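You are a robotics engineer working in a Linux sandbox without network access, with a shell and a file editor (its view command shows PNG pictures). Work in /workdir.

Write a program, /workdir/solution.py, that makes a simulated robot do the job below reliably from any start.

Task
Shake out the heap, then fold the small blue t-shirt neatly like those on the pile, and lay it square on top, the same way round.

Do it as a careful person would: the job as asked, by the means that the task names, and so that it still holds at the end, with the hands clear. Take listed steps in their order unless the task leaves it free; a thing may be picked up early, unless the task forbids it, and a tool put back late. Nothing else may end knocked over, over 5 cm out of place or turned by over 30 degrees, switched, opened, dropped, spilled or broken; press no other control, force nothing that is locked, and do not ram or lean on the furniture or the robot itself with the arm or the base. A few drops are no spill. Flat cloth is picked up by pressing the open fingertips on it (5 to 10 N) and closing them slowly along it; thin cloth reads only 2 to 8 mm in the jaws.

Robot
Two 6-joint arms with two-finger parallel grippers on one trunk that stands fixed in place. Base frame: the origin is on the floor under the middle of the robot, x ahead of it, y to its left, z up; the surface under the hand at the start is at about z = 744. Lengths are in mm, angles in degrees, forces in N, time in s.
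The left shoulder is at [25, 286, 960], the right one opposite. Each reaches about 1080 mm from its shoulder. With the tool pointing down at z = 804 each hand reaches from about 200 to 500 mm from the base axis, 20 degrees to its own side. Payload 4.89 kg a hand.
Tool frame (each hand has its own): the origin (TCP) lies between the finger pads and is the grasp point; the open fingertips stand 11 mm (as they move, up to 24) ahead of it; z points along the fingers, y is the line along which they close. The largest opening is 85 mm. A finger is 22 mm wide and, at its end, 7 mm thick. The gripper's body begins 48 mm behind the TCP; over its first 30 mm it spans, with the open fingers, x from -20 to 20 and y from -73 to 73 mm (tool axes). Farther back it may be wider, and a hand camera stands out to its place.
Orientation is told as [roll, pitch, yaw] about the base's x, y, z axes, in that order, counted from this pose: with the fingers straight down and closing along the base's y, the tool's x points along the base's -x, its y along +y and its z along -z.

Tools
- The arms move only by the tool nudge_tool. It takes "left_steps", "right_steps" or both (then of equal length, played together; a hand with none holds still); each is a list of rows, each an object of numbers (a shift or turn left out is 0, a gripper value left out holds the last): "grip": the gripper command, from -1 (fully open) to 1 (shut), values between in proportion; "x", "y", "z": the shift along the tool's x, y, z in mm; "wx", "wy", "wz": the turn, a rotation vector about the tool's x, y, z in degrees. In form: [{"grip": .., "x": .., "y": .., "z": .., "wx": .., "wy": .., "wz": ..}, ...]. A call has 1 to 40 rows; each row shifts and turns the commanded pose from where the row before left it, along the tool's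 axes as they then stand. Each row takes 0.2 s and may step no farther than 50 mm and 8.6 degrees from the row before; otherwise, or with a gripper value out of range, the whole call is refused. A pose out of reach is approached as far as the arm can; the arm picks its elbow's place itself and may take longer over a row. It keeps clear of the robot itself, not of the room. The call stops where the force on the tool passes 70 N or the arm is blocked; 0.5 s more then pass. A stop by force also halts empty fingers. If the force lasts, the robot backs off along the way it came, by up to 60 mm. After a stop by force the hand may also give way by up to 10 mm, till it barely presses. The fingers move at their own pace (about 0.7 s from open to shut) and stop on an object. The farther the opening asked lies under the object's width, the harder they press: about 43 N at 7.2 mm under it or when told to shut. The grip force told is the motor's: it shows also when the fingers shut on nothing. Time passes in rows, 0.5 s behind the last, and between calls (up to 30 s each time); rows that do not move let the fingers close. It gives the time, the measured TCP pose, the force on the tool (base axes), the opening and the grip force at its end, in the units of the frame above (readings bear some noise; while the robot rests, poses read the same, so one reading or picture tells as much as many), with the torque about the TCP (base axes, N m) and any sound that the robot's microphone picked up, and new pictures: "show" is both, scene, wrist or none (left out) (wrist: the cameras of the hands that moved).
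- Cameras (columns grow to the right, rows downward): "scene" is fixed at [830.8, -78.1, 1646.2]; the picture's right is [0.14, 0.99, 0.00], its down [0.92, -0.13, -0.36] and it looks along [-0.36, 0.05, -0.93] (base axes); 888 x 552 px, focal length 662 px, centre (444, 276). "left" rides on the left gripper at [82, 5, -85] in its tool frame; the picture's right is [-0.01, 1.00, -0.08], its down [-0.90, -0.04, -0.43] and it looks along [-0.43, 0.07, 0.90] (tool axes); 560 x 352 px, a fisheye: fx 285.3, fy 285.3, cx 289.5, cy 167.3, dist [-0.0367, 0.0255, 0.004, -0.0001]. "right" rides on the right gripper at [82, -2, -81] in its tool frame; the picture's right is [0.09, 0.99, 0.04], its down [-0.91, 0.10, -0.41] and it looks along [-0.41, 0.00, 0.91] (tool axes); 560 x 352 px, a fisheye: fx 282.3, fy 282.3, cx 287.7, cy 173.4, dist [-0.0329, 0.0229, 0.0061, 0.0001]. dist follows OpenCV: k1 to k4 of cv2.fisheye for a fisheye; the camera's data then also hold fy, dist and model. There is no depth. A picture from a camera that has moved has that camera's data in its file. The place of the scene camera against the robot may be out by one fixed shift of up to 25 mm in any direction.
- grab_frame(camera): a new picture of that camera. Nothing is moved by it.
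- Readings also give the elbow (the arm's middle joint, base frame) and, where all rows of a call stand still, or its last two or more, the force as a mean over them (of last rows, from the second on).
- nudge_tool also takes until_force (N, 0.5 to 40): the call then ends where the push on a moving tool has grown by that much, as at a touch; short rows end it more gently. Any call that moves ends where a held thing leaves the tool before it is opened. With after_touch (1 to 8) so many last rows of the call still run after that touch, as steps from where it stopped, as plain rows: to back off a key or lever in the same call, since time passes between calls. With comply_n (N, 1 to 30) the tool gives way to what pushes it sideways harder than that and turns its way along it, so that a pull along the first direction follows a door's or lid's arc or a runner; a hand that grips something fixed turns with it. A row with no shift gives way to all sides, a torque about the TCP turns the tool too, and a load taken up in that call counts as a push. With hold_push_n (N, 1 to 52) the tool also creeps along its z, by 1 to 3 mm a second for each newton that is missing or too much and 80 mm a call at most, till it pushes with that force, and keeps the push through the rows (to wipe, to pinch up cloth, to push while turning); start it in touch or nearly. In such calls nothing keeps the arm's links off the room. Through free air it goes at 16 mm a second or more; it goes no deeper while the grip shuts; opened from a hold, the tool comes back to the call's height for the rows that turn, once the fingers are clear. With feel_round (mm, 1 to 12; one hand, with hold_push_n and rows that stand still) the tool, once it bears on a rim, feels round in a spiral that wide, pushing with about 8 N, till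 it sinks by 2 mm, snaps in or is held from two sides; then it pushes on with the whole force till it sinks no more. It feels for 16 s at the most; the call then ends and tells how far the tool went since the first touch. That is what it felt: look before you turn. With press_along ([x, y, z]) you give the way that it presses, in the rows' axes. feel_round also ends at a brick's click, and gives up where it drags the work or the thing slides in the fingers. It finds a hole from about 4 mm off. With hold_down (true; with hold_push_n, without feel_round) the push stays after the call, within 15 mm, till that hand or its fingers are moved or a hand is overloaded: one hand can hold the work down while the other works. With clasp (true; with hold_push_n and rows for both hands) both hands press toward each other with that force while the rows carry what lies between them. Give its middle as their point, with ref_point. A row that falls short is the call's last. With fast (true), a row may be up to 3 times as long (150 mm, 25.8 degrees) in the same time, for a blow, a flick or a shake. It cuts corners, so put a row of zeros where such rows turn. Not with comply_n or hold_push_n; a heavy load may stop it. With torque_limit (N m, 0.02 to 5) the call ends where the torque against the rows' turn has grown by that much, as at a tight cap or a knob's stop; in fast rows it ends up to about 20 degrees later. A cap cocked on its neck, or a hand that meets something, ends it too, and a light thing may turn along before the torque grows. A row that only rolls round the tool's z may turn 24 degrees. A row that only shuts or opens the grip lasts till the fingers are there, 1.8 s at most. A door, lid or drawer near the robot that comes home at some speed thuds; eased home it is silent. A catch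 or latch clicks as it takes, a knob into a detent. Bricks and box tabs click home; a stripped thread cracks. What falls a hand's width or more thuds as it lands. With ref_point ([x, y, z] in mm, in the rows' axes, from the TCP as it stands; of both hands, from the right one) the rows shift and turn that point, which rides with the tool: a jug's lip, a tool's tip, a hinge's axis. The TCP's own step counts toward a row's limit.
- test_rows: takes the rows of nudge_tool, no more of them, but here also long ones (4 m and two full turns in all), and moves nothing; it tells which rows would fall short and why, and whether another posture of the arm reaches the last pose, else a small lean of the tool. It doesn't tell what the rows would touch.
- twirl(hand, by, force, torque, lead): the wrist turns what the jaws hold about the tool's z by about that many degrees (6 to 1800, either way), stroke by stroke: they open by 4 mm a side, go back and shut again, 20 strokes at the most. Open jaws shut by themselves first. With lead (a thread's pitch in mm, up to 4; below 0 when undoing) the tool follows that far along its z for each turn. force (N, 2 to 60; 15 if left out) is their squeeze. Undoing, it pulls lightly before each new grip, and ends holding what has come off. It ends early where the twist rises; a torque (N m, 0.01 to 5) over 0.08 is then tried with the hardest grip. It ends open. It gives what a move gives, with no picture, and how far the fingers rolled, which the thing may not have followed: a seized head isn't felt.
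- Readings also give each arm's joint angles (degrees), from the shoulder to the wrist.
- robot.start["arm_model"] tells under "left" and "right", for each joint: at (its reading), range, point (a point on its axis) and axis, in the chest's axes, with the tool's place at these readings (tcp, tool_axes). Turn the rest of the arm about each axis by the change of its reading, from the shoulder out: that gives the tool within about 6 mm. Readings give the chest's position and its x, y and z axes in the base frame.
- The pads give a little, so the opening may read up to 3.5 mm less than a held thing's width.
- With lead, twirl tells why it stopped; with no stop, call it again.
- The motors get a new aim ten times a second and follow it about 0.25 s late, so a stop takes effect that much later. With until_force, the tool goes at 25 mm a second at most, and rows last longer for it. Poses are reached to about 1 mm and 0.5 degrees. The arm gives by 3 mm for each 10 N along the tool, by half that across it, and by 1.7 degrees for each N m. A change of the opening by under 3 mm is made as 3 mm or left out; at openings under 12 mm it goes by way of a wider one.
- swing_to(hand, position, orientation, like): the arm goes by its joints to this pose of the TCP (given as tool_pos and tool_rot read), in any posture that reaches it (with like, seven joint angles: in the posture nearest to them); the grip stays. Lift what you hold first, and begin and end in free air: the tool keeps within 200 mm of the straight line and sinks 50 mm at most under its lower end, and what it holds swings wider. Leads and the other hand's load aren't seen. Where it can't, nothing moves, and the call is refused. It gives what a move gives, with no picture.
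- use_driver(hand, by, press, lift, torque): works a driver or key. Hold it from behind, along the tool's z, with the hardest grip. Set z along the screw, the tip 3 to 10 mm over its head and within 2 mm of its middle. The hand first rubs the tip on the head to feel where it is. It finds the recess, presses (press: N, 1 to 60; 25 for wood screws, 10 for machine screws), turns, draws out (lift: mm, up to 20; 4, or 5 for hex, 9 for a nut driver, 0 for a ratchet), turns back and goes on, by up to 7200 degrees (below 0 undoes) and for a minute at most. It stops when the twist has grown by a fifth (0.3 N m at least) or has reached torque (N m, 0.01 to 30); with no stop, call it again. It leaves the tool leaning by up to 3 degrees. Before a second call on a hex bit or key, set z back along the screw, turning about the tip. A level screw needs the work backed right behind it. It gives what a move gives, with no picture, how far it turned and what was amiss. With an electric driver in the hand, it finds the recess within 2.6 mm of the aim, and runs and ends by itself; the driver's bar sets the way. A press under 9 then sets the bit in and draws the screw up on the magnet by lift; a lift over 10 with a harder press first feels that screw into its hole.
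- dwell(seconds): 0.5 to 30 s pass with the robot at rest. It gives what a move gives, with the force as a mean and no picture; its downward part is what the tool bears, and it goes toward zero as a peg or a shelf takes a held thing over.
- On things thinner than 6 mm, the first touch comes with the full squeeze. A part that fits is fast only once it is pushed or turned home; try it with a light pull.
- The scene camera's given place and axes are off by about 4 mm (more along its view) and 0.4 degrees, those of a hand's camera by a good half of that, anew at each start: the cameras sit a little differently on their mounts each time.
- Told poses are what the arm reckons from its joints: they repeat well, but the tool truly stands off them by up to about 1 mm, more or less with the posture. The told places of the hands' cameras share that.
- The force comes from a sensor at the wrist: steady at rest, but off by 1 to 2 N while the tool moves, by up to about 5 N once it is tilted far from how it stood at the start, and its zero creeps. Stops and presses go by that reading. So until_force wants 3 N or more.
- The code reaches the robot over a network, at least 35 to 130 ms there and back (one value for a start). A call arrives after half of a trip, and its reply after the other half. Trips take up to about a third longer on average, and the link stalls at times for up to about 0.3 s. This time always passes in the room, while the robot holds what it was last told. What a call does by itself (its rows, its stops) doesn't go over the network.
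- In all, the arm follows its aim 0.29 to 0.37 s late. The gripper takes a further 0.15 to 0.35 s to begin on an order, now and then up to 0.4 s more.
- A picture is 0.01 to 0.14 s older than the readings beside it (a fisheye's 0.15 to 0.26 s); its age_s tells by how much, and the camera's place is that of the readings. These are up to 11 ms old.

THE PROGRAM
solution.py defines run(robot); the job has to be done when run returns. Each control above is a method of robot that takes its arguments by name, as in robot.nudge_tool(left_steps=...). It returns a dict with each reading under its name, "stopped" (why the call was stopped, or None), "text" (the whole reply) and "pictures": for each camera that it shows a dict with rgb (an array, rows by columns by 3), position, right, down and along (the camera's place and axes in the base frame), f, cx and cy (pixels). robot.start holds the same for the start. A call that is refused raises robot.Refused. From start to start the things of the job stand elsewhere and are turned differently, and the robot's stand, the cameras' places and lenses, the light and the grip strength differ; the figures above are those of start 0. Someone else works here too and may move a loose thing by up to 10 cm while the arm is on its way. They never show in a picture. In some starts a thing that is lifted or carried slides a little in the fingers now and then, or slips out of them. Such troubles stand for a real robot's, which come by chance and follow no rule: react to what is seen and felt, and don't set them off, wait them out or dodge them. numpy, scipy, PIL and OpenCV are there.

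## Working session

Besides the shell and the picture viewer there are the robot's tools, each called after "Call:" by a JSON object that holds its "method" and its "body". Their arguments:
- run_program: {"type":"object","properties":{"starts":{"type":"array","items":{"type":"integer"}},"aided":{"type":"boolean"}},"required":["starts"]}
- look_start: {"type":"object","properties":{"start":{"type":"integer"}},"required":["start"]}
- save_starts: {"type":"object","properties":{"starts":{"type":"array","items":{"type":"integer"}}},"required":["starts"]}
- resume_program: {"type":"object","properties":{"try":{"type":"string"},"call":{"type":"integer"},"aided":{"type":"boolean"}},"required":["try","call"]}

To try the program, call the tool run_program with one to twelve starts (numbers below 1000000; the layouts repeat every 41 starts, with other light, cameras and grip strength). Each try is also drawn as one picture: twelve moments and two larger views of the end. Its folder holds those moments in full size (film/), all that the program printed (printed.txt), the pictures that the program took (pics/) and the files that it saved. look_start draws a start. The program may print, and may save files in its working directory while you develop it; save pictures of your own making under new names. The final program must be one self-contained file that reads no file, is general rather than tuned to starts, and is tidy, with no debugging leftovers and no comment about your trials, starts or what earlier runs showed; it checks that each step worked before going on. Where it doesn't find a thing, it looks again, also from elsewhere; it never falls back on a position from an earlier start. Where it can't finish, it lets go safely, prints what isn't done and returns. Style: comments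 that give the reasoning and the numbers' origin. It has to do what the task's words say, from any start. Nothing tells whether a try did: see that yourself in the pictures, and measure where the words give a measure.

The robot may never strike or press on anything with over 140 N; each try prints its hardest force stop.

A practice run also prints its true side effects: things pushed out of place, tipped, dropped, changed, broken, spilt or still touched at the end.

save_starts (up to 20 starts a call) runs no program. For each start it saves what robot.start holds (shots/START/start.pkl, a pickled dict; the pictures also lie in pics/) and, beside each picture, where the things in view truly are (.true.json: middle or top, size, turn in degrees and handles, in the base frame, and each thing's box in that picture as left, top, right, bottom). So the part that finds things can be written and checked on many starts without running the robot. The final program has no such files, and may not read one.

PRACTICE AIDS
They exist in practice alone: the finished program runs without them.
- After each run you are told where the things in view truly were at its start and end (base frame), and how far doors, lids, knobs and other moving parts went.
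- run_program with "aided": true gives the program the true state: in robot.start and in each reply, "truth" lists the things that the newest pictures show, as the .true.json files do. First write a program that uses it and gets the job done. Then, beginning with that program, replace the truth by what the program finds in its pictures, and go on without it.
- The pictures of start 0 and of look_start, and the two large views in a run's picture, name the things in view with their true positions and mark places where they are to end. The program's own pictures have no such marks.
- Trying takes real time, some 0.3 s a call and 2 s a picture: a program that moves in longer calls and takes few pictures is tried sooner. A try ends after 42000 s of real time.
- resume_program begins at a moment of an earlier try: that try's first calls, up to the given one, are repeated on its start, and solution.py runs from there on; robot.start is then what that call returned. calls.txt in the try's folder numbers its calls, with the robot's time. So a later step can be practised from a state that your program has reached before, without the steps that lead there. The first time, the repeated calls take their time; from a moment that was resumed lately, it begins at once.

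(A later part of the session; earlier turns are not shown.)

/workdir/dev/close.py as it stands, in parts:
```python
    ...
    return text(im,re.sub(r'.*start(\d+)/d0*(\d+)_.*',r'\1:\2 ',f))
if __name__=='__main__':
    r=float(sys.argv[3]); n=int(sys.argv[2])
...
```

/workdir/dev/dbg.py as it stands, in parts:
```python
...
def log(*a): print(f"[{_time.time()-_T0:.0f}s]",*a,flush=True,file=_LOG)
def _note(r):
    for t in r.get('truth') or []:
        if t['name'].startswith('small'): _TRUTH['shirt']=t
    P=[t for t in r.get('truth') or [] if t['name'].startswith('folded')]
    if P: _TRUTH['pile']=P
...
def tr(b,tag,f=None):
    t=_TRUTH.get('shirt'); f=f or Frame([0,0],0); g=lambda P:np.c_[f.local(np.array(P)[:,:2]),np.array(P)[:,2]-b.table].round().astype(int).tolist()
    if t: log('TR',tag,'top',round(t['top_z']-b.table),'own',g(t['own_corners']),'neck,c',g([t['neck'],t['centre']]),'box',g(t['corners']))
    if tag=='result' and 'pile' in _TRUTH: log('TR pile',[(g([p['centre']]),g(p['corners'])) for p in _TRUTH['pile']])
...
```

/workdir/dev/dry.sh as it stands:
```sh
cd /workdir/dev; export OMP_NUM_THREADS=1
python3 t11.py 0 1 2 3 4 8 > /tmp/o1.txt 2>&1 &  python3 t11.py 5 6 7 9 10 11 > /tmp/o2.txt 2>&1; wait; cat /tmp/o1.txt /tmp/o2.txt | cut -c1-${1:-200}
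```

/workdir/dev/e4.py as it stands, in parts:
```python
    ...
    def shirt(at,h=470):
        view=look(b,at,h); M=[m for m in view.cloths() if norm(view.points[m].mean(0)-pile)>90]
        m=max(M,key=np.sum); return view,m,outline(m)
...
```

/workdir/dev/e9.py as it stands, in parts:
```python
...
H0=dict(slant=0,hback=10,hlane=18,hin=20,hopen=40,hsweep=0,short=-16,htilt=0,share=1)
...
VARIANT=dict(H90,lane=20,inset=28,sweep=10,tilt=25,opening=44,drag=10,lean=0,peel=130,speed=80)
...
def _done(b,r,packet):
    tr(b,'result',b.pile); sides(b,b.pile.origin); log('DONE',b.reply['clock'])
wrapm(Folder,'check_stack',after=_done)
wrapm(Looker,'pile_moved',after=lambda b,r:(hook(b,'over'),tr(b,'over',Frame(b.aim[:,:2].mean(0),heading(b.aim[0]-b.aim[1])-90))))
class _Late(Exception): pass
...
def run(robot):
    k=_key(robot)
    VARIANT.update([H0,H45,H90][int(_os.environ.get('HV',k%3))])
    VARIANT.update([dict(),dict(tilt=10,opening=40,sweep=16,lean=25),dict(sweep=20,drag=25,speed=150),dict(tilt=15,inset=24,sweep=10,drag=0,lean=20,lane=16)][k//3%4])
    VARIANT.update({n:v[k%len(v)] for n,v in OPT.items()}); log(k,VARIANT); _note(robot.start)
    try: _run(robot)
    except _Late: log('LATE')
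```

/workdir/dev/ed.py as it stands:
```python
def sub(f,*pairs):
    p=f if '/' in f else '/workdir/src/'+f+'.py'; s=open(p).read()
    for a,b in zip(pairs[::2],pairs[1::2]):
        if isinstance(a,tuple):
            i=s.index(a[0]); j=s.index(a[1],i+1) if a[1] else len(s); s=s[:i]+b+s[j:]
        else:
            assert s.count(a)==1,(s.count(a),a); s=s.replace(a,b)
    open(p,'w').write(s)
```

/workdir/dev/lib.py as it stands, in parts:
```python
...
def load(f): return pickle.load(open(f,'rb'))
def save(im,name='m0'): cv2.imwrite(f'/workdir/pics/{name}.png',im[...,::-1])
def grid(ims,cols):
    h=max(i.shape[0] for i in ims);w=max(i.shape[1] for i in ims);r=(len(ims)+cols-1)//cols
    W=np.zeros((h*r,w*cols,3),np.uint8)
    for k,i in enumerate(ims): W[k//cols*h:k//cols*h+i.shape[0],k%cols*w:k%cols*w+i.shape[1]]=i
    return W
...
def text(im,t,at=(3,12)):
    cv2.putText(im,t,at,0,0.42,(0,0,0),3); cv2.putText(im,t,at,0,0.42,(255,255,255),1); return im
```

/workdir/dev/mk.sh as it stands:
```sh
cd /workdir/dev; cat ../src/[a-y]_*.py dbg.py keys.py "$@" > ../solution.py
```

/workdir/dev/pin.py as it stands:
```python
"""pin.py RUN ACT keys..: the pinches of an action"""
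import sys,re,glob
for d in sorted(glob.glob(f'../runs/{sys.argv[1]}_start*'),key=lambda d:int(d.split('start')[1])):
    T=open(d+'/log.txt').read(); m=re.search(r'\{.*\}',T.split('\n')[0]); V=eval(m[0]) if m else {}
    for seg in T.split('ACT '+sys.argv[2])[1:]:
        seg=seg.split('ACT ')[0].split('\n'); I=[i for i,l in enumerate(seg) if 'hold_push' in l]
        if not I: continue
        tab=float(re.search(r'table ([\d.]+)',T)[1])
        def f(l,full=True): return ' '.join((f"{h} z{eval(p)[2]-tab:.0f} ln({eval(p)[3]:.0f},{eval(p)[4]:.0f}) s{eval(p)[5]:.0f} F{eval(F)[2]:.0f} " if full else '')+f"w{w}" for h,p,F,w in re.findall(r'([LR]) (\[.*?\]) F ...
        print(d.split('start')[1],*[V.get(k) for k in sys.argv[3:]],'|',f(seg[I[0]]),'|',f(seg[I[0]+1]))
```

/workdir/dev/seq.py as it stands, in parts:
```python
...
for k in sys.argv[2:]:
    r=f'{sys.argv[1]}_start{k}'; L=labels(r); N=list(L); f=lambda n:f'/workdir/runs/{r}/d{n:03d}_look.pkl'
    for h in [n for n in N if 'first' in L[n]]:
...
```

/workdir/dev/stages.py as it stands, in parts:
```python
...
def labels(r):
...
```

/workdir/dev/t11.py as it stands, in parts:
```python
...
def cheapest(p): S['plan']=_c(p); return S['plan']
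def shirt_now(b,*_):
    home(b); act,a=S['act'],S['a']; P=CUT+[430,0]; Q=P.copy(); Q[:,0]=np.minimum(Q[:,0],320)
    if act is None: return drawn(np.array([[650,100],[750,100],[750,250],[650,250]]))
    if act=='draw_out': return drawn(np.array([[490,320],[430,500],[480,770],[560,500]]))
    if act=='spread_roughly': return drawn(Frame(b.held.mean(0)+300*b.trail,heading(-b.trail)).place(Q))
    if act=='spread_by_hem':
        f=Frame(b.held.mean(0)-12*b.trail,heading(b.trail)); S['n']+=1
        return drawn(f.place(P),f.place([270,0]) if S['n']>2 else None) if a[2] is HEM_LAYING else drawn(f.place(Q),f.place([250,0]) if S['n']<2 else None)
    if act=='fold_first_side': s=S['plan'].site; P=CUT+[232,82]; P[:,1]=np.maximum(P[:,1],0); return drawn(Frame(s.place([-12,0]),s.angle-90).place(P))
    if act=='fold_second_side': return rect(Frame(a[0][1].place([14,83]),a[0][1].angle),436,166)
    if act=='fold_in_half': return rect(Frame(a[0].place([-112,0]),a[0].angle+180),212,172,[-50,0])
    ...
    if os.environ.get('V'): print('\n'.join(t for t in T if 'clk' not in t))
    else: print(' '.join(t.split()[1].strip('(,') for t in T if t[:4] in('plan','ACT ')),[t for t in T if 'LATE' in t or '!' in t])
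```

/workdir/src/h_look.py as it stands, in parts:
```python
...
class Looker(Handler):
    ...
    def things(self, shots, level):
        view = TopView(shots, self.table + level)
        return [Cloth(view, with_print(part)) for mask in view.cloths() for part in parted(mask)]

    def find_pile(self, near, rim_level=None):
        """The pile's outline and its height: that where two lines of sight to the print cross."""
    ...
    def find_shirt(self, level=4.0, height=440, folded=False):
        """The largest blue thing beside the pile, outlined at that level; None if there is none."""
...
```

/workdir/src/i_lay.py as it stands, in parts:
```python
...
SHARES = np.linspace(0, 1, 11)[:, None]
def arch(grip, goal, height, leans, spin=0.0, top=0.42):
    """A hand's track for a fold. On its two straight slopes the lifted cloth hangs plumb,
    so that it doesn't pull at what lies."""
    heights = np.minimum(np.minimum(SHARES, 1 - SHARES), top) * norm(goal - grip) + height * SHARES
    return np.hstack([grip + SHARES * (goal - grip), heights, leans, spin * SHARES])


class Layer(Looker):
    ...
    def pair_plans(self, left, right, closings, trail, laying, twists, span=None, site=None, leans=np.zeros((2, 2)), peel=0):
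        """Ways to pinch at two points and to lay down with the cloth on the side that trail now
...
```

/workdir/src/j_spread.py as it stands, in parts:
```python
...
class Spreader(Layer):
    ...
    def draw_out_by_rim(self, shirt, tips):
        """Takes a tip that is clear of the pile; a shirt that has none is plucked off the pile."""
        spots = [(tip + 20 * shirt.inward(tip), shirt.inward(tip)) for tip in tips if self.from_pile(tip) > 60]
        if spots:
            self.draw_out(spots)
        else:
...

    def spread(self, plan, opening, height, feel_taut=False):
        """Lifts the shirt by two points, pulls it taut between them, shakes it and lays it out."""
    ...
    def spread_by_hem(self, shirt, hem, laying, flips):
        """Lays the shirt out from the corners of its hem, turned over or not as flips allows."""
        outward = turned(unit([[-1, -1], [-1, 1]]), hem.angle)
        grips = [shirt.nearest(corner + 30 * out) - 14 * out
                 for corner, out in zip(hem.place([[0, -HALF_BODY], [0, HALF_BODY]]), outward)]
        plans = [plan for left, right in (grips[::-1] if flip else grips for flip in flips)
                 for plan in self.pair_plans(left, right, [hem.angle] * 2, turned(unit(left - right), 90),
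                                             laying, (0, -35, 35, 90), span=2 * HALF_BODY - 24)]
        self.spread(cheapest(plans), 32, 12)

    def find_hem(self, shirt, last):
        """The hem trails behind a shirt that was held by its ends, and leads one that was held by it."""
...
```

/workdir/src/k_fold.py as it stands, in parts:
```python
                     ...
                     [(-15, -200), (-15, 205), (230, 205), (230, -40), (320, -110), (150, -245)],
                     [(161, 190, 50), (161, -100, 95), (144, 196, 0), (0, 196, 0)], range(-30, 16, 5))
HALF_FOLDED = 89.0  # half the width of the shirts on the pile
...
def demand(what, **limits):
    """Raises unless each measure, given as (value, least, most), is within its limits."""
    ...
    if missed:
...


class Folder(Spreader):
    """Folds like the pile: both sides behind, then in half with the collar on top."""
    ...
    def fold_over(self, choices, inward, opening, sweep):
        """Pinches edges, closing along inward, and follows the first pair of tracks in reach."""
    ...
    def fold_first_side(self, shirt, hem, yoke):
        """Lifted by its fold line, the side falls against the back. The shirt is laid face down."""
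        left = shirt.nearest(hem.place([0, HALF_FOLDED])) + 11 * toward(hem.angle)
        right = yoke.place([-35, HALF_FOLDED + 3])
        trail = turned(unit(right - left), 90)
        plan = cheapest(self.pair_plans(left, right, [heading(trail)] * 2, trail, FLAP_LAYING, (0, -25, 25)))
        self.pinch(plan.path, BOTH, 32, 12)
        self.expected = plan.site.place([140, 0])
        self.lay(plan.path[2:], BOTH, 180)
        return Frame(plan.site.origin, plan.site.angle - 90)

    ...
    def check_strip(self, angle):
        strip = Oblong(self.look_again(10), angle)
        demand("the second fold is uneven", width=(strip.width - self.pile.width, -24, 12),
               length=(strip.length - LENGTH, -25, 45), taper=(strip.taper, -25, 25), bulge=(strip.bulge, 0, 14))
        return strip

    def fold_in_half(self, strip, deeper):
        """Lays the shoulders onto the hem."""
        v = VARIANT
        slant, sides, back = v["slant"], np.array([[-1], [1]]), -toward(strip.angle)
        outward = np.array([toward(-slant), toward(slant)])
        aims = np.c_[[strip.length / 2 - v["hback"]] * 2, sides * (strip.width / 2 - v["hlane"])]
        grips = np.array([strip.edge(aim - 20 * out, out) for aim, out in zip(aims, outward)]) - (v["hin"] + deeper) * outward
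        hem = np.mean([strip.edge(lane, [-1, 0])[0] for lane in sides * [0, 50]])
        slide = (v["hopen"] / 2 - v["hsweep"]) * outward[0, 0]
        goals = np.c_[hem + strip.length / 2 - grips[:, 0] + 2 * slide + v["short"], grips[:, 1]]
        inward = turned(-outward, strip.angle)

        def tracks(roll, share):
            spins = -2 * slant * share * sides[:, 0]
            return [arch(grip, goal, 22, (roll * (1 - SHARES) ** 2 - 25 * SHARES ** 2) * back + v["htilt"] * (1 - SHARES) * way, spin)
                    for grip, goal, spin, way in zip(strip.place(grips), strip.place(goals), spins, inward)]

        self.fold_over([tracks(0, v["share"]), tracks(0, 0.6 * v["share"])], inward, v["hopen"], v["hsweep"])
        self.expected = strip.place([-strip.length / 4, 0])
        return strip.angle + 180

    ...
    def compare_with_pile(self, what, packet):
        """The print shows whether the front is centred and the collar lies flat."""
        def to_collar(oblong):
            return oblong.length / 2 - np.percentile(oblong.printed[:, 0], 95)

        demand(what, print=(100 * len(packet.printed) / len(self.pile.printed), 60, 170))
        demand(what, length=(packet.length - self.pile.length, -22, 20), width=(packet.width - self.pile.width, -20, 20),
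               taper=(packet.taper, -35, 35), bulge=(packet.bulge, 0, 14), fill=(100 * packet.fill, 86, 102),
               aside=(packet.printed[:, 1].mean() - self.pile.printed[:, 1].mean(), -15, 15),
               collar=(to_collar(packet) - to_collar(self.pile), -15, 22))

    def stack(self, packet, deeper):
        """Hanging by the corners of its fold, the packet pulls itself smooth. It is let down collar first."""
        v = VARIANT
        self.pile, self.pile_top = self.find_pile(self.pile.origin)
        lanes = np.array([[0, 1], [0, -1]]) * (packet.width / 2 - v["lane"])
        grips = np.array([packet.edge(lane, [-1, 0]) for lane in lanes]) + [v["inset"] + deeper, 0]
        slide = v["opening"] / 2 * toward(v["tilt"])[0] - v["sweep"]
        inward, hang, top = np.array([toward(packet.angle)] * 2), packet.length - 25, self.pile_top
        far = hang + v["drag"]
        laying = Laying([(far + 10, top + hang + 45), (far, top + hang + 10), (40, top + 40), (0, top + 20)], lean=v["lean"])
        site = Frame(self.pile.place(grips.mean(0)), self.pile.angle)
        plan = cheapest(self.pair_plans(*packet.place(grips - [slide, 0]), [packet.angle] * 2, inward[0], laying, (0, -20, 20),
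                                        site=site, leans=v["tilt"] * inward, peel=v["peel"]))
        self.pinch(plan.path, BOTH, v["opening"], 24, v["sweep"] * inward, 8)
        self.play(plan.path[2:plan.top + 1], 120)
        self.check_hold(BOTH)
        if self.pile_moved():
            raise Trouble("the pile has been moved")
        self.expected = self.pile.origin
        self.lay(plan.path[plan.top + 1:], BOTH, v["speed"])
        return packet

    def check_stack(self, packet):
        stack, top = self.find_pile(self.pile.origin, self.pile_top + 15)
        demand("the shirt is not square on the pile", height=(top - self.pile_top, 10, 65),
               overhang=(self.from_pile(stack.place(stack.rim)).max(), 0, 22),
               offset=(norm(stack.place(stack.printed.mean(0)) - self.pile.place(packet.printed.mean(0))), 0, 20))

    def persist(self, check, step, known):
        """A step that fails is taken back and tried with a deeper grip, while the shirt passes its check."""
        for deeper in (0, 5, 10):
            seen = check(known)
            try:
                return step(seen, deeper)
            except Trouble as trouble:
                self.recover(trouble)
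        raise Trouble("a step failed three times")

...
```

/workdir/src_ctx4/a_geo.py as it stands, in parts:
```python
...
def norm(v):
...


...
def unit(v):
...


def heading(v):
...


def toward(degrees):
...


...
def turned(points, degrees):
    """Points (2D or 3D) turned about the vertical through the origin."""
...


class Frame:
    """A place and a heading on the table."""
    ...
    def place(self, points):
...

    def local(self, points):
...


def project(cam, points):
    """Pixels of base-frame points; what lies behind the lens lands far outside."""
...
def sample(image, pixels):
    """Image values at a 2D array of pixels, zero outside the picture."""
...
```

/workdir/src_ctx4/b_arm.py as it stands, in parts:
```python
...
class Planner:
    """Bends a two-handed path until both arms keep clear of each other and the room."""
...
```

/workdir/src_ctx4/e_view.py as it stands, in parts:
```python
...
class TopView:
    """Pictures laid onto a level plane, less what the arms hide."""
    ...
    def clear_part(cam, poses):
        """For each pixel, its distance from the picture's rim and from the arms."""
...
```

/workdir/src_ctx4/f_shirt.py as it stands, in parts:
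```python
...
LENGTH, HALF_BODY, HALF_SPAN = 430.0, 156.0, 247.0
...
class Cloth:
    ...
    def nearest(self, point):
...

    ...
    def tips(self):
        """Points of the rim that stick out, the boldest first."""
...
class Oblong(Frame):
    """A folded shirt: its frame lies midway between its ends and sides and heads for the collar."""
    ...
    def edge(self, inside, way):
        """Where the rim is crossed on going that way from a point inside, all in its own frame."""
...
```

View /workdir/pics/m0.png

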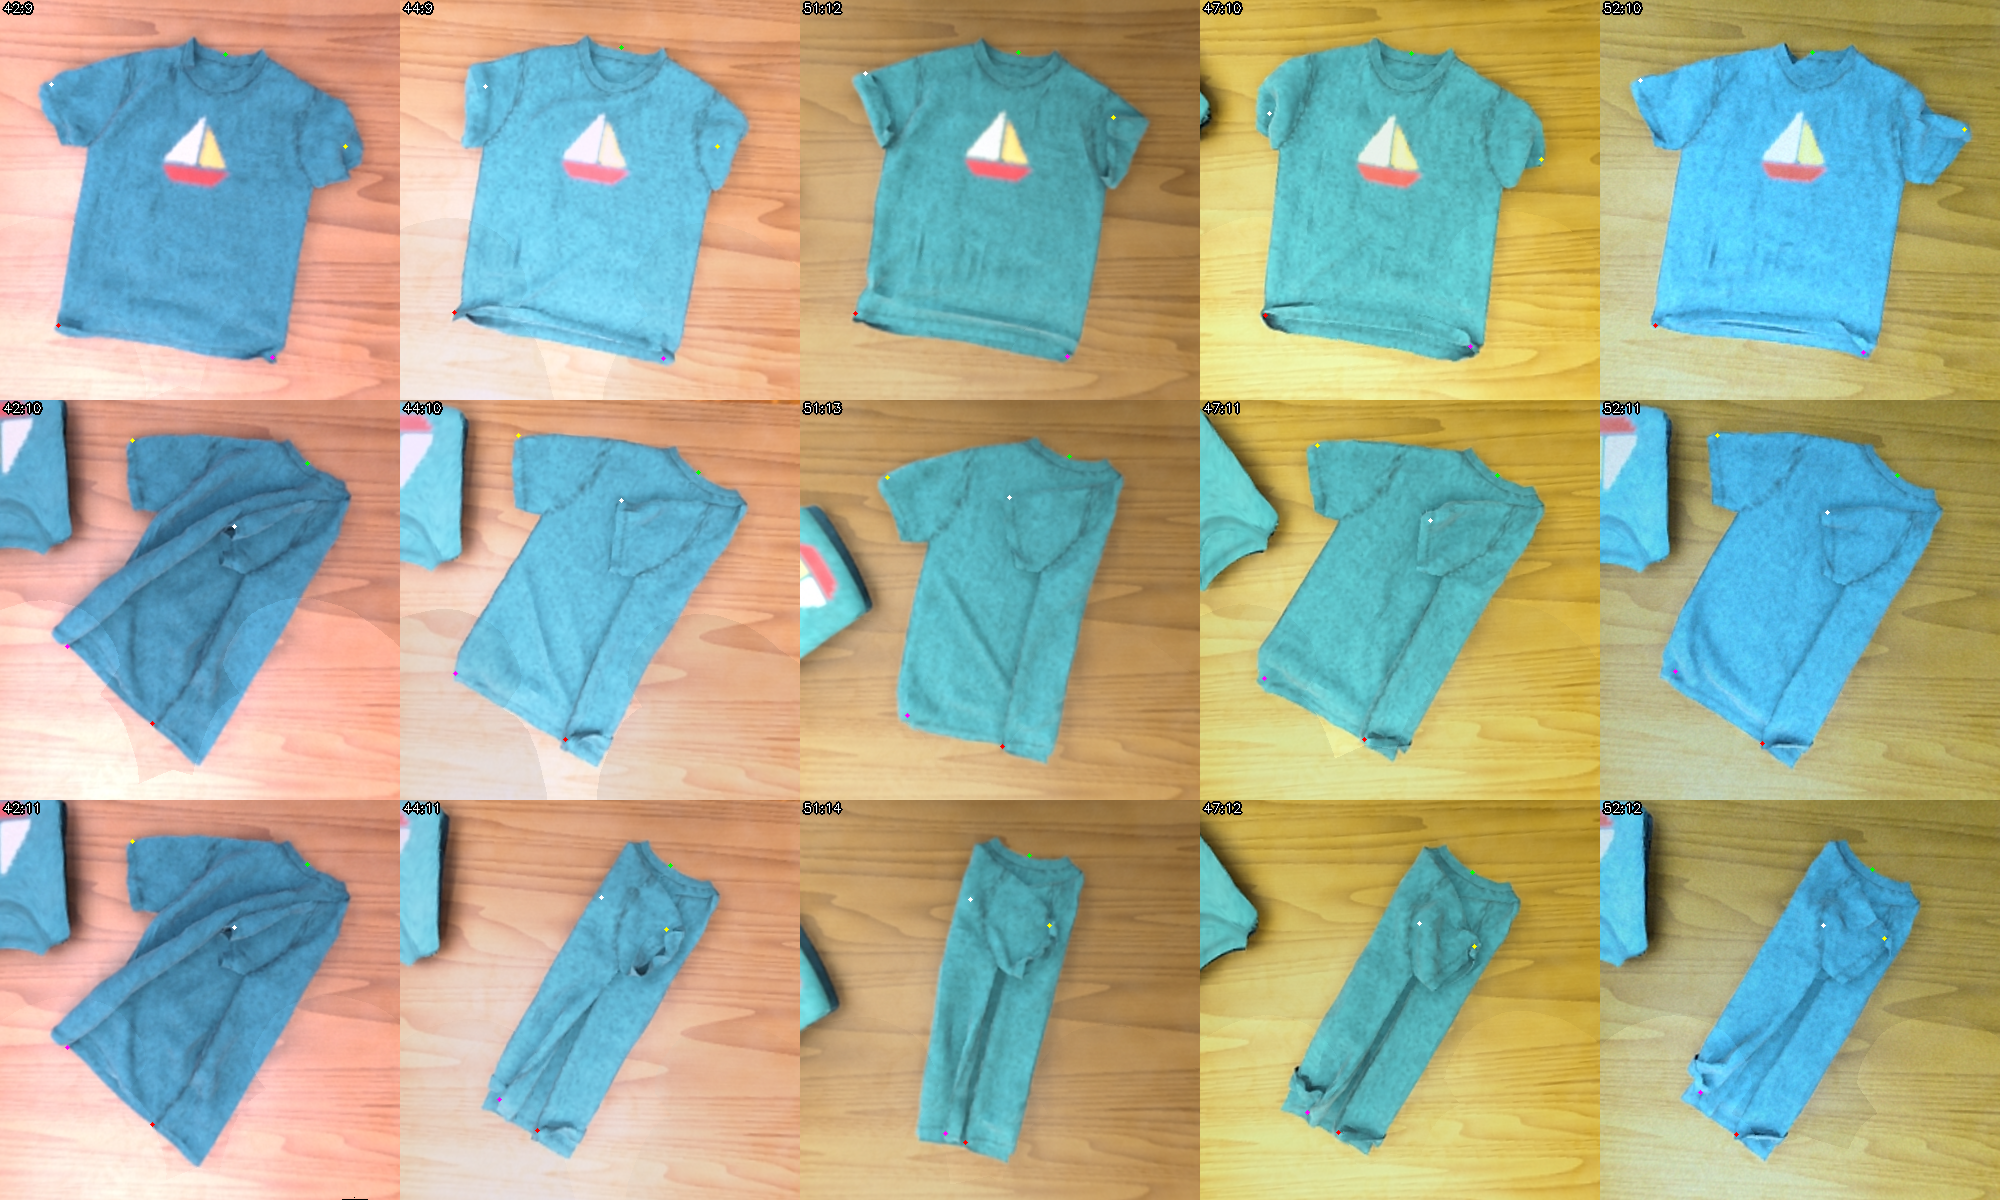

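```bash
cd /workdir/dev; export OMP_NUM_THREADS=1; grep -h "TR pile" ../runs/012_start43/log.txt | cut -c1-300; for k in 43 48 49; do grep -h "TR result" ../runs/012_start$k/log.txt | sed 's/.*box/box/'; done
cat > prof.py <<'EOF'
"""prof.py RUN k..: outlines of pile (green) and final stack (red) in the pile's frame"""
from close import *
def upright(f,fr,lv,r=150,mm=0.75):
    d=load(f); n=int(2*r/mm); g=np.moveaxis(np.indices((n,n)),0,-1)*mm-r; P=np.dstack([fr.place(g),np.full((n,n),d['table']+lv)]); best=np.zeros((n,n)); im=np.zeros((n,n,3),np.uint8)
    for cam,poses in d['shots']:
        p=project(cam,P); q=sample(TopView.clear_part(cam,poses),p); im[q>best]=cv2.remap(cam['rgb'],*np.moveaxis(p.astype(np.float32),-1,0),cv2.INTER_CUBIC)[q>best]; best=np.maximum(best,q*4)
    return im
def state(r):
    s=load(f'/workdir/runs/{r}/state.pkl'); b=Folder.__new__(Folder); b.planner=Planner(s['table']); b.pile=Oblong.__new__(Oblong); vars(b.pile).update(s['pile']); b.pile_top=s['top']; b.scene_shift=s['shift']; return b
if __name__=='__main__':
  ims=[]
  for k in sys.argv[2:]:
    r=f'{sys.argv[1]}_start{k}'; L=labels(r); N=list(L); b=state(r)
    for c in [n for n in N if 'carry' in L[n]]:
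        n=N[N.index(c)+3:][:2]
        if len(n)<2: continue
        f=f'/workdir/runs/{r}/d{n[1]:03d}_look.pkl'; d=load(f); im=upright(f,b.pile,52)
        C=min(b.things(d['shots'],52),key=lambda c:norm(c.middle-b.pile.origin)); R=b.pile.local(C.rim)
        for rim,col in((b.pile.rim,(0,255,0)),): cv2.polylines(im,[((rim[:,::-1]+150)/0.75).astype(np.int32)],True,col,1)
        pr=lambda R:[(int(R[abs(R[:,0]-x)<4,1].min()),int(R[abs(R[:,0]-x)<4,1].max())) for x in(-80,0,70)]+[int(R[:,0].min()),int(R[:,0].max())]
        print(k,'pile',pr(b.pile.rim),'stack',pr(R)); ims.append(text(im,f'{k}:{n[1]}'))
  save(grid(ims,min(len(ims),5)))
EOF
python3 prof.py 012 43 47 48 49; python3 - <<'EOF'
import pickle,glob
d=pickle.load(open(sorted(glob.glob('/workdir/runs/012_start43/d*side.pkl'))[-1],'rb')); print(d['truth']['shirt']); print(d['truth']['pile'][0])
EOF
```

```text
[3297s] TR pile [([[2, -2, 29]], [[93, 91, 35], [-112, 68, 32], [-112, -73, 31], [90, -96, 36]]), ([[-4, -8, 9]], [[90, 80, 0], [-114, 66, 12], [-120, -73, 12], [80, -105, 16]])]
box [[126, 75, 46], [-88, 76, 56], [-83, -84, 48], [136, -78, 36]]
box [[122, 91, 26], [-95, 78, 52], [-85, -82, 53], [135, -74, 39]]
box [[121, 94, 28], [-93, 86, 59], [-87, -74, 57], [122, -84, 26]]
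43 pile [(-86, 85), (-90, 90), (-92, 92), -110, 109] stack [(-80, 80), (-88, 84), (-88, 92), -102, 129]
47 pile [(-85, 85), (-89, 90), (-91, 91), -109, 109] stack [(-78, 90), (-103, 108), (-100, 113), -101, 135]
48 pile [(-86, 85), (-90, 90), (-92, 92), -108, 108] stack [(-88, 79), (-97, 94), (-90, 99), -105, 135]
49 pile [(-85, 84), (-90, 89), (-92, 91), -108, 108] stack [(-84, 86), (-103, 96), (-110, 105), -102, 129]
{'name': 'small blue t-shirt', 'centre': [422.0, -59.0, 785.0], 'corners': [[551.0, -7.0, 779.0], [342.0, 39.0, 789.0], [313.0, -118.0, 781.0], [528.0, -159.0, 769.0]], 'top_z': 809.0, 'own_corners': [[546.0, -60.0, 773.0], [537.0, -102.0, 779.0], [427.0, -83.0, 781.0], [440.0, -88.0, 787.0]], 'lies_open': 0.26, 'neck': [507.0, -77.0, 790.0]}
{'name': 'folded small t-shirt', 'centre': [414.0, -56.0, 762.0], 'corners': [[522.0, 15.0, 768.0], [317.0, 36.0, 765.0], [287.0, -101.0, 764.0], [480.0, -167.0, 769.0]], 'top_z': 773.0}
```

View /workdir/pics/m0.png

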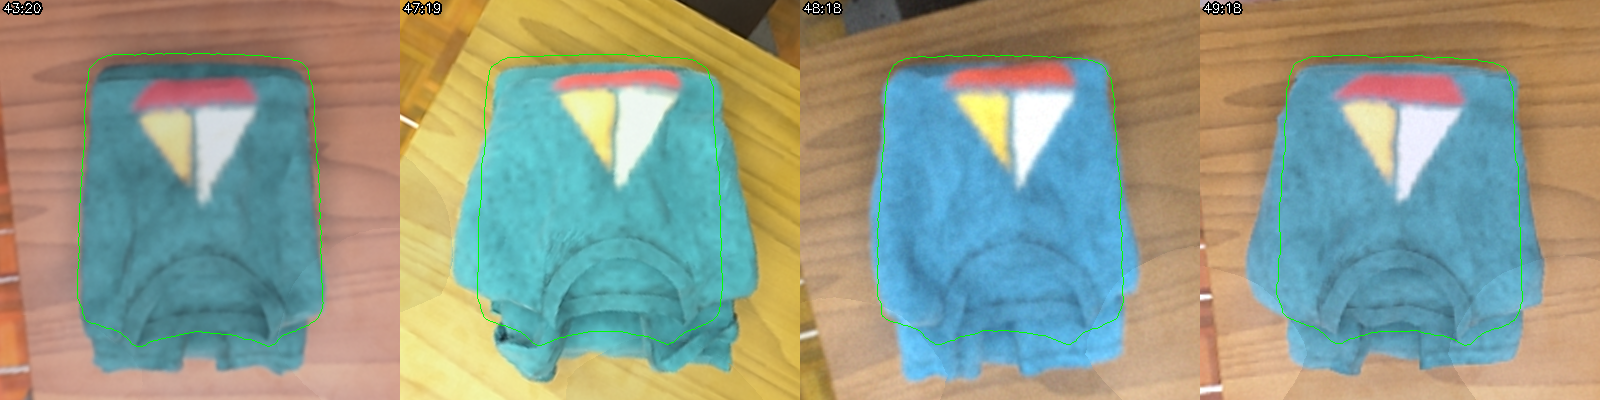

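```bash
cd /workdir/dev; export OMP_NUM_THREADS=1; cat > t21.py <<'EOF'
from prof import *
ims=[]
for k in (43,48,49):
    r=f'012_start{k}'; d=load(sorted(glob.glob(f'/workdir/runs/{r}/*hang_over.pkl'))[-1]); c=project(d['scene'],d['aim'][:,:3].mean(0)-[0,0,100]).astype(int)
    ims+=[cv2.resize(d['scene']['rgb'][max(0,c[1]-110):c[1]+110,c[0]-150:c[0]+150],(480,352)),d['left']['rgb'][:,40:520],d['right']['rgb'][:,40:520]]
save(grid(ims,3))
for k in (41,43,46,47,48,49,52):
    r=f'012_start{k}'; b=state(r); L=labels(r); n=[n for n in L if 'carry' in L[n]][-1]; d=load(f'/workdir/runs/{r}/d{n:03d}_look.pkl')
    C=min(b.things(d['shots'],18),key=lambda c:norm(c.middle-d['shots'][0][0]['position'][:2])); o=Oblong(C,heading(C.middle-C.printed.mean(0)))
    f=lambda o:round(np.percentile(o.printed[:,0],95)+o.length/2)
    print(k,f(o),f(b.pile))
EOF
python3 t21.py; python3 pin.py 012 carry tilt sweep; python3 pin.py 012 half slant
```

```text
41 88 95
43 78 93
46 73 93
47 68 94
48 76 94
49 79 91
52 77 93
41 10 16 | L z4 ln(6,-9) s-117 F7 w4.3 R z6 ln(11,-1) s63 F7 w5.9 | L z266 ln(8,-11) s-142 F-1 w4.3 R z264 ln(28,-20) s49 F-2 w5.1
43 25 10 | L z11 ln(15,-25) s-119 F5 w5.2 R z9 ln(28,-2) s61 F6 w6.1 | L z269 ln(32,-22) s-109 F1 w4.4 R z266 ln(46,3) s69 F-2 w5.7
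46 10 16 | L z6 ln(5,-12) s-121 F6 w5.6 R z8 ln(12,-0) s59 F8 w4.3 | L z267 ln(8,-7) s-88 F-0 w4.3 R z267 ln(36,-6) s91 F1 w3.6
47 25 20 | L z9 ln(21,-14) s-115 F6 w6.4 R z8 ln(30,5) s65 F6 w4.0 | L z269 ln(17,3) s-54 F-2 w6.1 R z269 ln(51,21) s131 F-2 w3.5
48 25 20 | L z7 ln(22,-13) s-112 F5 w6.8 R z10 ln(31,9) s68 F4 w6.0 | L z283 ln(13,-7) s-92 F-2 w6.5 R z282 ln(41,4) s81 F0 w5.7
49 25 20 | L z10 ln(16,-22) s-119 F3 w6.8 R z8 ln(24,-3) s81 F7 w6.5 | L z274 ln(21,-13) s-87 F-0 w6.5 R z273 ln(48,-16) s111 F1 w5.4
52 15 10 | L z6 ln(12,-11) s-123 F7 w5.2 R z6 ln(15,-5) s57 F8 w5.2 | L z271 ln(14,-5) s-89 F-0 w4.4 R z270 ln(47,-32) s107 F2 w4.4
41 90 | L z5 ln(-22,-3) s-28 F8 w3.2 R z4 ln(10,10) s151 F6 w3.5 | L z22 ln(-30,5) s124 F-1 w3.2 R z23 ln(12,-10) s-3 F-0 w3.5
43 0 | L z4 ln(1,1) s-119 F8 w5.2 R z7 ln(13,22) s60 F8 w6.1 | L z20 ln(-24,12) s-119 F-2 w4.4 R z20 ln(17,-10) s61 F-1 w2.1
46 90 | L z4 ln(1,-15) s-31 F5 w3.6 R z5 ln(-0,15) s149 F6 w4.3 | L z24 ln(-33,3) s122 F-1 w3.6 R z23 ln(-6,5) s-2 F1 w4.3
47 45 | L z6 ln(-15,-13) s15 F7 w4.8 R z8 ln(1,28) s104 F7 w2.9 | L z22 ln(-32,-4) s103 F2 w4.5 R z21 ln(-1,-7) s13 F1 w2.9
48 45 | L z4 ln(-0,-9) s21 F9 w3.9 R z7 ln(0,23) s111 F6 w5.7 | L z20 ln(-27,4) s112 F0 w3.6 R z20 ln(-6,12) s21 F0 w3.1
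49 45 | L z5 ln(-9,-11) s14 F7 w4.8 R z4 ln(-0,13) s124 F7 w3.7 | L z23 ln(-32,-10) s101 F2 w4.4 R z20 ln(12,-11) s33 F1 w3.7
52 90 | L z4 ln(-6,-10) s-11 F6 w3.6 R z4 ln(8,9) s149 F6 w3.6 | L z22 ln(-18,9) s142 F1 w3.6 R z21 ln(24,-16) s-4 F2 w3.6
```

View /workdir/pics/m0.png

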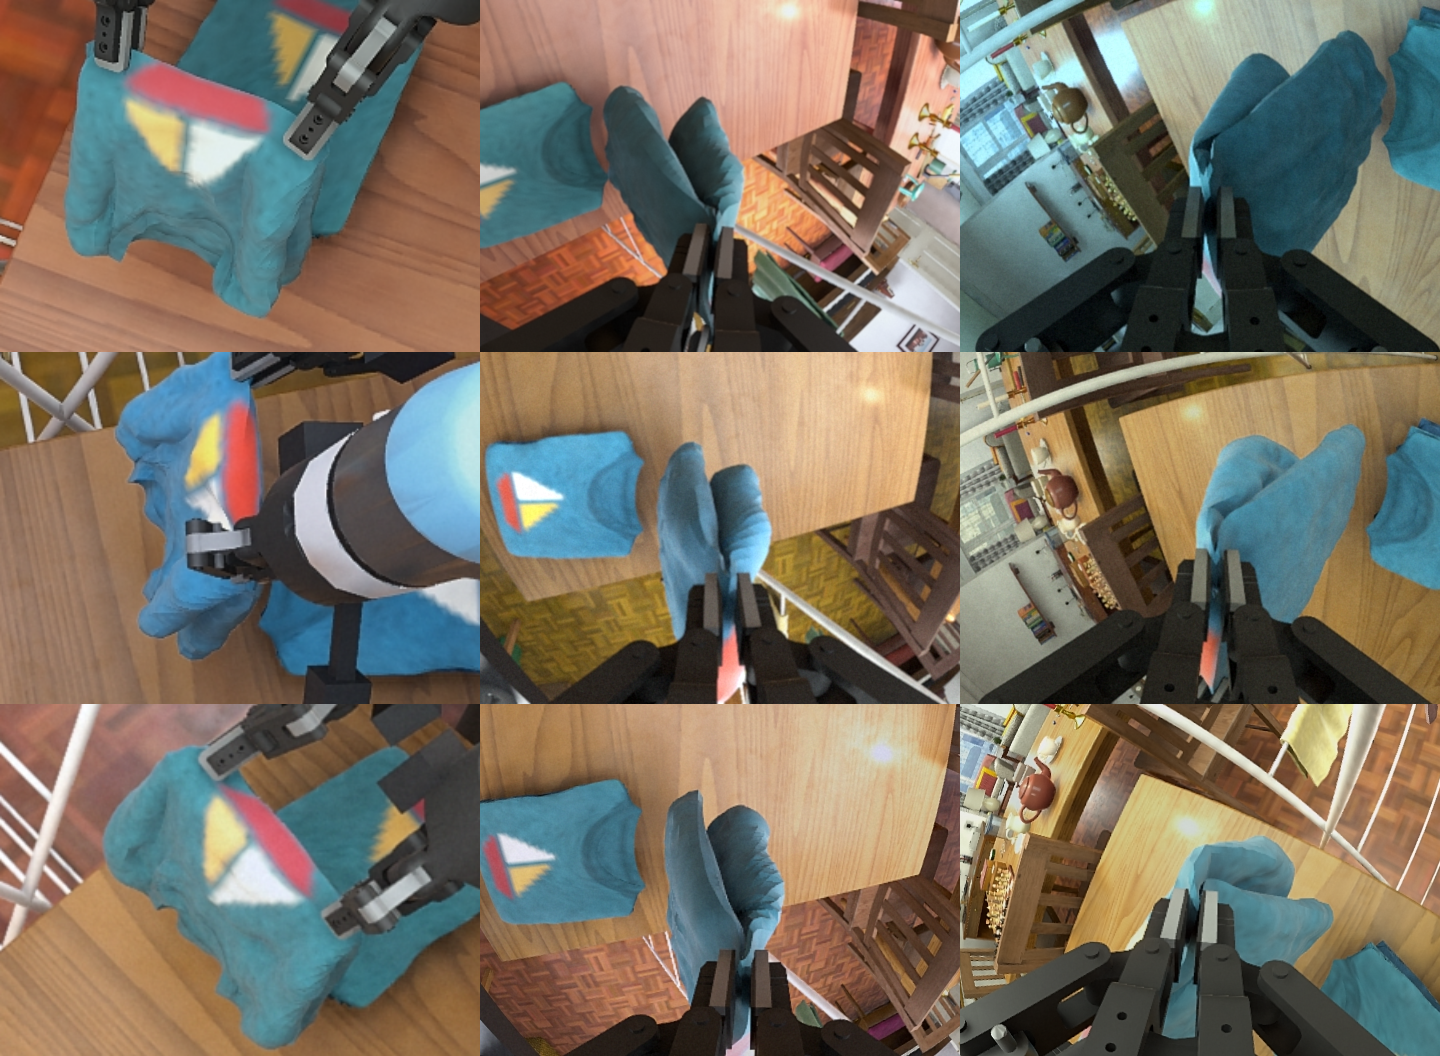

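```bash
cd /workdir/dev; cat > /tmp/p.py <<'EOF'
from ed import sub
sub('j_spread',('        outward = turned(unit([[-1, -1]','        self.spread(cheapest(plans), 32, 12)'),
'''        outward = turned(unit([[-1, -1], [-1, 1]]), hem.angle)
        grips = np.array([shirt.nearest(corner + 30 * out) - VARIANT["hemin"] * out
                          for corner, out in zip(hem.place([[0, -HALF_BODY], [0, HALF_BODY]]), outward)])
        # Jaws that close square to the hem would turn it up from corner to corner.
        closings = hem.angle + VARIANT["hemphi"] * np.array([1, -1])
        plans = [plan for order in ([1, 0] if flip else [0, 1] for flip in flips)
                 for plan in self.pair_plans(*grips[order], closings[order], turned(unit(np.subtract(*grips[order])), 90),
                                             laying, (0, -30, 30, 90), span=2 * HALF_BODY - VARIANT["hemspan"])]
''')
sub('k_fold','FLAP_LAYING, (0, -25, 25)))','FLAP_LAYING, (0, -25, 25),\n                                        span=norm(left - right) + 5))',
'self.pile.width, -24, 12)','self.pile.width, -34, 5)','taper=(strip.taper, -25, 25)','taper=(strip.taper, -32, 32)',
('        slant, sides, back','        self.expected = strip.place'),
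'''        back, lanes = -toward(strip.angle), np.array([[0, -1], [0, 1]]) * (strip.width / 2 - v["hlane"])
        grips = np.array([strip.edge(lane, [1, 0]) for lane in lanes]) - [v["hin"] + deeper, 0]
        hem = np.mean([strip.edge(lane, [-1, 0])[0] for lane in lanes])
        goals = np.c_[hem + strip.length / 2 - grips[:, 0] + v["short"], grips[:, 1]]
        self.fold_over(([arch(grip, goal, 22, (v["htilt"] * (1 - SHARES) - 25 * SHARES ** 2) * back, 0, top)
                         for grip, goal in zip(strip.place(grips), strip.place(goals))] for top in (0.42, 0.3)),
                       np.array([back, back]), v["hopen"], v["hsweep"])
''',
'site = Frame(self.pile.place(grips.mean(0)), self.pile.angle)','site = Frame(self.pile.place([v["inset"] + deeper - v["shift"] - self.pile.length / 2, 0]), self.pile.angle)',
('        demand("the shirt is not square','    def persist'),
'''        rim = self.pile.local(stack.place(stack.rim))
        beyond = np.array([self.pile.rim.min(0) - rim.min(0), rim.max(0) - self.pile.rim.max(0)])
        demand("the shirt is not square on the pile", height=(top - self.pile_top, 10, 55),
               overhang=(beyond.max(), -20, 20), longer=(beyond[:, 0].sum(), -25, 20), wider=(beyond[:, 1].sum(), -25, 20),
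               offset=(norm(stack.place(stack.printed.mean(0)) - self.pile.place(packet.printed.mean(0))), 0, 20))

''',
'''               collar=(to_collar(packet) - to_collar(self.pile), -15, 22))''','''               collar=(to_collar(packet) - to_collar(self.pile), -15, 22),
               front=(packet.length - to_collar(packet) - self.pile.length + to_collar(self.pile), -16, 12))''')
sub('./e9.py',('H0=','LENIENT'),'''VARIANT=dict(hemphi=45,hemin=17,hemspan=32,hlane=18,hin=20,hopen=40,hsweep=0,short=2,htilt=0,lane=20,inset=28,sweep=10,tilt=25,opening=44,drag=10,lean=0,peel=130,speed=80,shift=8)
''',('    VARIANT.update([H0','    try: _run'),'''    VARIANT.update([{},dict(hemphi=90,hemin=16,hemspan=40)][k%2])
    VARIANT.update([{},dict(hin=22,hopen=36,hsweep=8,htilt=8,short=-18)][k//2%2])
    VARIANT.update([{},dict(tilt=15,sweep=14,drag=0,speed=150,lean=10),dict(lane=15,peel=60,sweep=16,drag=0)][k//4%3],pluck=k in(9,12,18))
    log(k,VARIANT); _note(robot.start)
''','>400','>650',"log('DONE',b.reply['clock'])","""log('DONE',b.reply['clock'])
    if VARIANT['pluck']:
        s=b.find_shirt(); b.draw_out_by_rim(s,s.tips() if s else []); b.find_pile(b.pile.origin); tr(b,'result',b.pile)""")
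EOF
PYTHONPATH=. python3 /tmp/p.py; sh mk.sh e9.py; sh dry.sh 160 | grep -v "lies folded" | paste -s -d' ' | sed 's/--- /\n/g' | cut -c1-300
```

```text
0 draw 2 rough 7 swap 17 hem 68 swap 28 hem 69 first 71 second 101 half 214 carry 53 [] 
1 draw 2 rough 14 swap 23 hem 92 swap 56 hem 102 first 81 second None 83 half 236 carry 67 [] 
2 draw 2 rough 9 swap 20 hem 57 swap 25 hem 58 first 60 second 64 half 302 carry 88 [] 
3 draw 2 rough 5 swap 11 hem 48 swap 12 hem 49 first 59 second 139 half 238 carry 60 [] 
4 draw 2 rough 13 swap 25 hem 85 swap 43 hem 105 first 105 second 74 half 371 carry 112 [] 
8 draw 2 rough 14 swap 31 hem 89 swap 39 hem 126 first 151 second 119 half 344 carry 52 [] 
5 draw 2 rough 3 swap 9 hem 40 swap 13 hem 42 first 97 second 82 half 157 carry 50 [] 
6 Trying anew: the fold is out of reach. Trying anew: the second fold is uneven (length -217). Not done: the shirt is not folded neatly on the pile. draw 2 rough 14 swap 27 hem 93 swap 40 hem 144 first 143 second 103 half None None ['CHECK the second fold is uneven width=-4 length=-217! taper=-0 bul
7 draw 2 rough 3 swap 15 hem 41 swap 18 hem 40 first 119 second 92 half 362 carry 54 [] 
9 draw 2 rough 18 swap 33 hem 88 swap 41 hem 151 first 118 second 89 half 507 carry 58 draw 4 [] 
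10 draw 2 rough 9 swap 15 hem 50 swap 15 hem 52 first 89 second 66 half 229 carry 63 [] 
11 draw 2 rough 17 swap 32 hem 84 swap 47 hem 109 first 58 second 140 half 303 carry 67 []
```

```bash
cd /workdir/dev; export OMP_NUM_THREADS=1; cat why.py; V=1 W=1 python3 t11.py 6 9 4 | grep -A7 -E "ACT (half)" | grep -vE "CHECK|Trace|TROUBLE" | cut -c1-330; python3 - <<'EOF'
import pickle,numpy as np
L=pickle.load(open('layouts.pkl','rb'))
for k in (6,9,4): print(k,np.round(L[k]['c']),round(L[k]['az']),L[k].get('airer') or L[k]['bars'][0,0].round())
EOF
```

```text
LN=['foot','shoulder','upper','elbow','fore','w1','w2','grip','knuck','fing','cam']
NAMES=['apart_L'+n for n in LN[1:]]
for h in 'LR': NAMES+=[h+n for n in['far','near','radius','pitch-','pitch+','swing','roll','lift']+['over_'+LN[i] for i in(5,7,8,10)]+['self_'+n for n in LN[6:]]+['airer_'+n for n in LN[3:]]]
def why(pl,path):
    s=pl.shortfall(path); return [(NAMES[j],int(s[:,j].argmax()),round(s[:,j].max())) for j in np.argsort(-s.max(0))[:4] if s[:,j].max()>2]
_rf=Planner.refine
def _rf2(s,path,wish,weight,level=None,evenness=1.0):
    r=_rf(s,path,wish,weight,level,evenness)
    if level and 1 in level and os.environ.get('W'): print('   try n',len(path),'cost',round(r[1]),'short',round(r[2]),why(s,r[0]),r[0][[1,-2]].round().astype(int).tolist())
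    return r
Planner.refine=_rf2
ACT half 192.0
plan None
plan None
--- 9
   try n 26 cost 0 short 0 [] [[[735, 115, 745, 0, 0, 44], [150, -60, 1080, 0, 0, 60]], [[490, 760, 755, 0, 0, 44], [150, -60, 1080, 0, 0, 60]]]
--
ACT half 192.6
plan (507, [[[371, 506, 745, 2, -12, 70], [327, 383, 745, 1, 43, -90]], [[756, 366, 767, -34, -7, 72], [712, 245, 767, 10, -4, -91]]])
ACT carry 213.2
plan (58, [[[584, 434, 745, 11, -14, -110], [537, 302, 745, 17, 3, 70]], [[424, 135, 806, 20, -15, -106], [383, 0, 806, 36, -2, 73]]])
pile_moved False None
--
ACT half 195.0
plan (371, [[[371, 486, 743, 1, -15, -110], [327, 363, 743, 4, 42, -90]], [[756, 346, 765, -28, 4, -112], [712, 225, 765, 13, -7, -86]]])
ACT carry 216.6
plan (108, [[[582, 415, 743, 12, -12, -110], [535, 283, 743, 18, 4, 70]], [[319, 27, 804, 33, 3, -53], [403, -85, 804, 22, 16, 127]]])
pile_moved False None
6 [410.  43.] 30 [ 632. -150.  718.]
9 [488.  42.] -17 [ 664. -134.  723.]
4 [432.  24.] 37 [ 614. -152.  721.]
```

```bash
cd /workdir/dev; export OMP_NUM_THREADS=1; W=1 python3 t11.py 6 9 | grep -E "try n 13" | tail -32 | grep -E "\[\[\[3[0-9][0-9], [45]" | cut -c1-260; cat t19.py
```

```text
   try n 13 cost 453 short 11 [('apart_Lshoulder', 1, 6), ('Rover_cam', 1, 5)] [[[371, 506, 745, 2, -12, -110], [327, 383, 745, 1, 43, -90]], [[756, 366, 767, -30, 0, -109], [712, 245, 767, 10, -4, -89]]]
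   try n 13 cost 460 short 11 [('apart_Lshoulder', 1, 6), ('Rover_cam', 1, 6)] [[[371, 506, 745, 2, -12, 70], [327, 383, 745, 1, 43, -90]], [[756, 366, 767, -34, -7, 72], [712, 245, 767, 10, -4, -91]]]
   try n 13 cost 425 short 10 [('Lroll', 1, 6), ('apart_Lshoulder', 1, 5), ('Rover_cam', 1, 4)] [[[371, 506, 745, -1, -6, -130], [327, 383, 745, 2, 43, -90]], [[756, 366, 767, -27, 6, -129], [712, 245, 767, 10, -4, -90]]]
import sys; A=sys.argv[1:]; sys.argv=sys.argv[:1]; exec(open('t11.py').read())
for k in map(int,A):
  S.update(l=L[k]); b=Folder(fake.Fake(k,lambda *a:[]),744); b.prepare(); print('---',k,b.pile.origin,vars(b.planner.airer))
  for ang in (140,155,170):
    print('heading',ang,' y=',list(range(260,420,40)))
    for x in range(490,620,30):
        row=[]
        for y in range(260,420,40):
            f=Frame([x,y],ang); back=-toward(ang)
            tr_=[np.vstack([arch(g,o,22,(0*(1-SHARES)-25*SHARES**2)*back),[*o+32*back,24,0,0,0]]) for g,o in zip(f.place([[195,-65],[195,65]]),f.place([[-175,-65],[-175,65]]))]
            p=b.plan_carry(dict(enumerate(tr_)),{0:ang,1:ang},(0,-20,20)); row.append(('%4d'%p[0] if p else '   -')+('*' if b.from_pile(rect(f,440,170).rim).min()<50 else ' '))
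        print(x,*row)
```

```bash
cd /workdir/dev; cat > /tmp/p.py <<'EOF'
from ed import sub
sub('k_fold','[(161, 190, 50), (161, -100, 95), (144, 196, 0), (0, 196, 0)], range(-30, 16, 5))',
'''[(161, 190, 50), (161, -100, 95), (10, -195, 0), (135, -195, 0), (10, 210, 0), (135, 210, 0)],
                     range(-40, 6, 5))''')
sub('./t11.py',"a[0][1].place([14,83]),a[0][1].angle),436,166)","a[0][1].place([14,79]),a[0][1].angle),436,158)",
"print(' '.join(t.split()[1].strip('(,')","print(' '.join(t.split()[1].strip('(,')+(t[t.index('[')+1:].replace(' ','') if T[T.index(t)-1][:8]=='ACT half' and '[' in t else '')")
EOF
PYTHONPATH=. python3 /tmp/p.py; sh mk.sh e9.py; sh dry.sh 400 | grep -v "lies folded" | sed 's/.*first/first/' | paste -s -d' ' | sed 's/--- /\n/g' | cut -c1-220
```

```text
0 first 80 second None 73 half 164[[368,446,744,-4,-8,-110],[327,331,744,-1,21,90]],[[740,313,766,-30,-1,-107],[698,198,766,5,-8,89]]]) carry 43 [] 
1 first 81 second None 83 half 225[[403,459,744,-14,-25,-119],[342,352,744,-8,-6,41]],[[746,265,766,-30,-1,-121],[685,159,766,11,-20,40]]]) carry 54 [] 
2 first 53 second None 48 half 273[[370,405,733,-2,-25,-110],[329,290,733,7,27,-90]],[[756,267,755,-32,1,-110],[715,152,755,17,-17,-88]]]) carry 80 [] 
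3 first 55 second 46 half 171[[390,405,746,1,-19,-110],[349,290,746,7,16,90]],[[776,267,768,-33,-3,-107],[735,152,768,4,-13,90]]]) carry 57 [] 
4 first 105 second 74 half 383[[370,485,743,1,-15,-110],[329,370,743,3,43,-90]],[[756,347,765,-27,3,-111],[715,232,765,16,-4,-87]]]) carry 111 [] 
8 first 142 second 111 half 510[[396,521,738,3,1,-95],[346,411,738,5,42,-95]],[[768,351,760,-23,12,-95],[719,241,760,22,2,-92]]]) carry 48 [] 
5 first 80 second None 73 half 113[[368,446,744,-4,-9,-110],[327,331,744,-1,21,90]],[[740,313,766,-31,3,-108],[698,198,766,-4,2,90]]]) carry 64 [] 
6 first 122 second 96 half 384[[396,501,740,4,-6,-115],[346,391,740,6,41,-95]],[[768,331,762,-24,2,-116],[719,221,762,17,-7,-90]]]) carry 76 [] 
7 first 105 second 80 half 235[[365,487,743,2,-19,-105],[334,369,743,2,42,-85]],[[761,383,765,-28,7,-104],[730,265,765,-1,15,-84]]]) carry 56 [] 
9 first 118 second 89 half 504[[370,505,745,2,-13,70],[329,390,745,1,44,-90]],[[756,367,767,-35,-9,71],[715,252,767,11,-2,-91]]]) carry 107 draw 4 [] 
10 first 89 second 66 half 241[[365,467,742,2,-22,75],[334,349,742,4,39,-85]],[[761,363,764,-32,-11,76],[730,245,764,3,6,-87]]]) carry 63 [] 
11 first 64 second None 63 half 301[[370,425,746,-1,-22,-110],[329,310,746,7,34,-90]],[[756,287,768,-31,-3,-110],[715,172,768,14,-20,-84]]]) carry 65 []
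```

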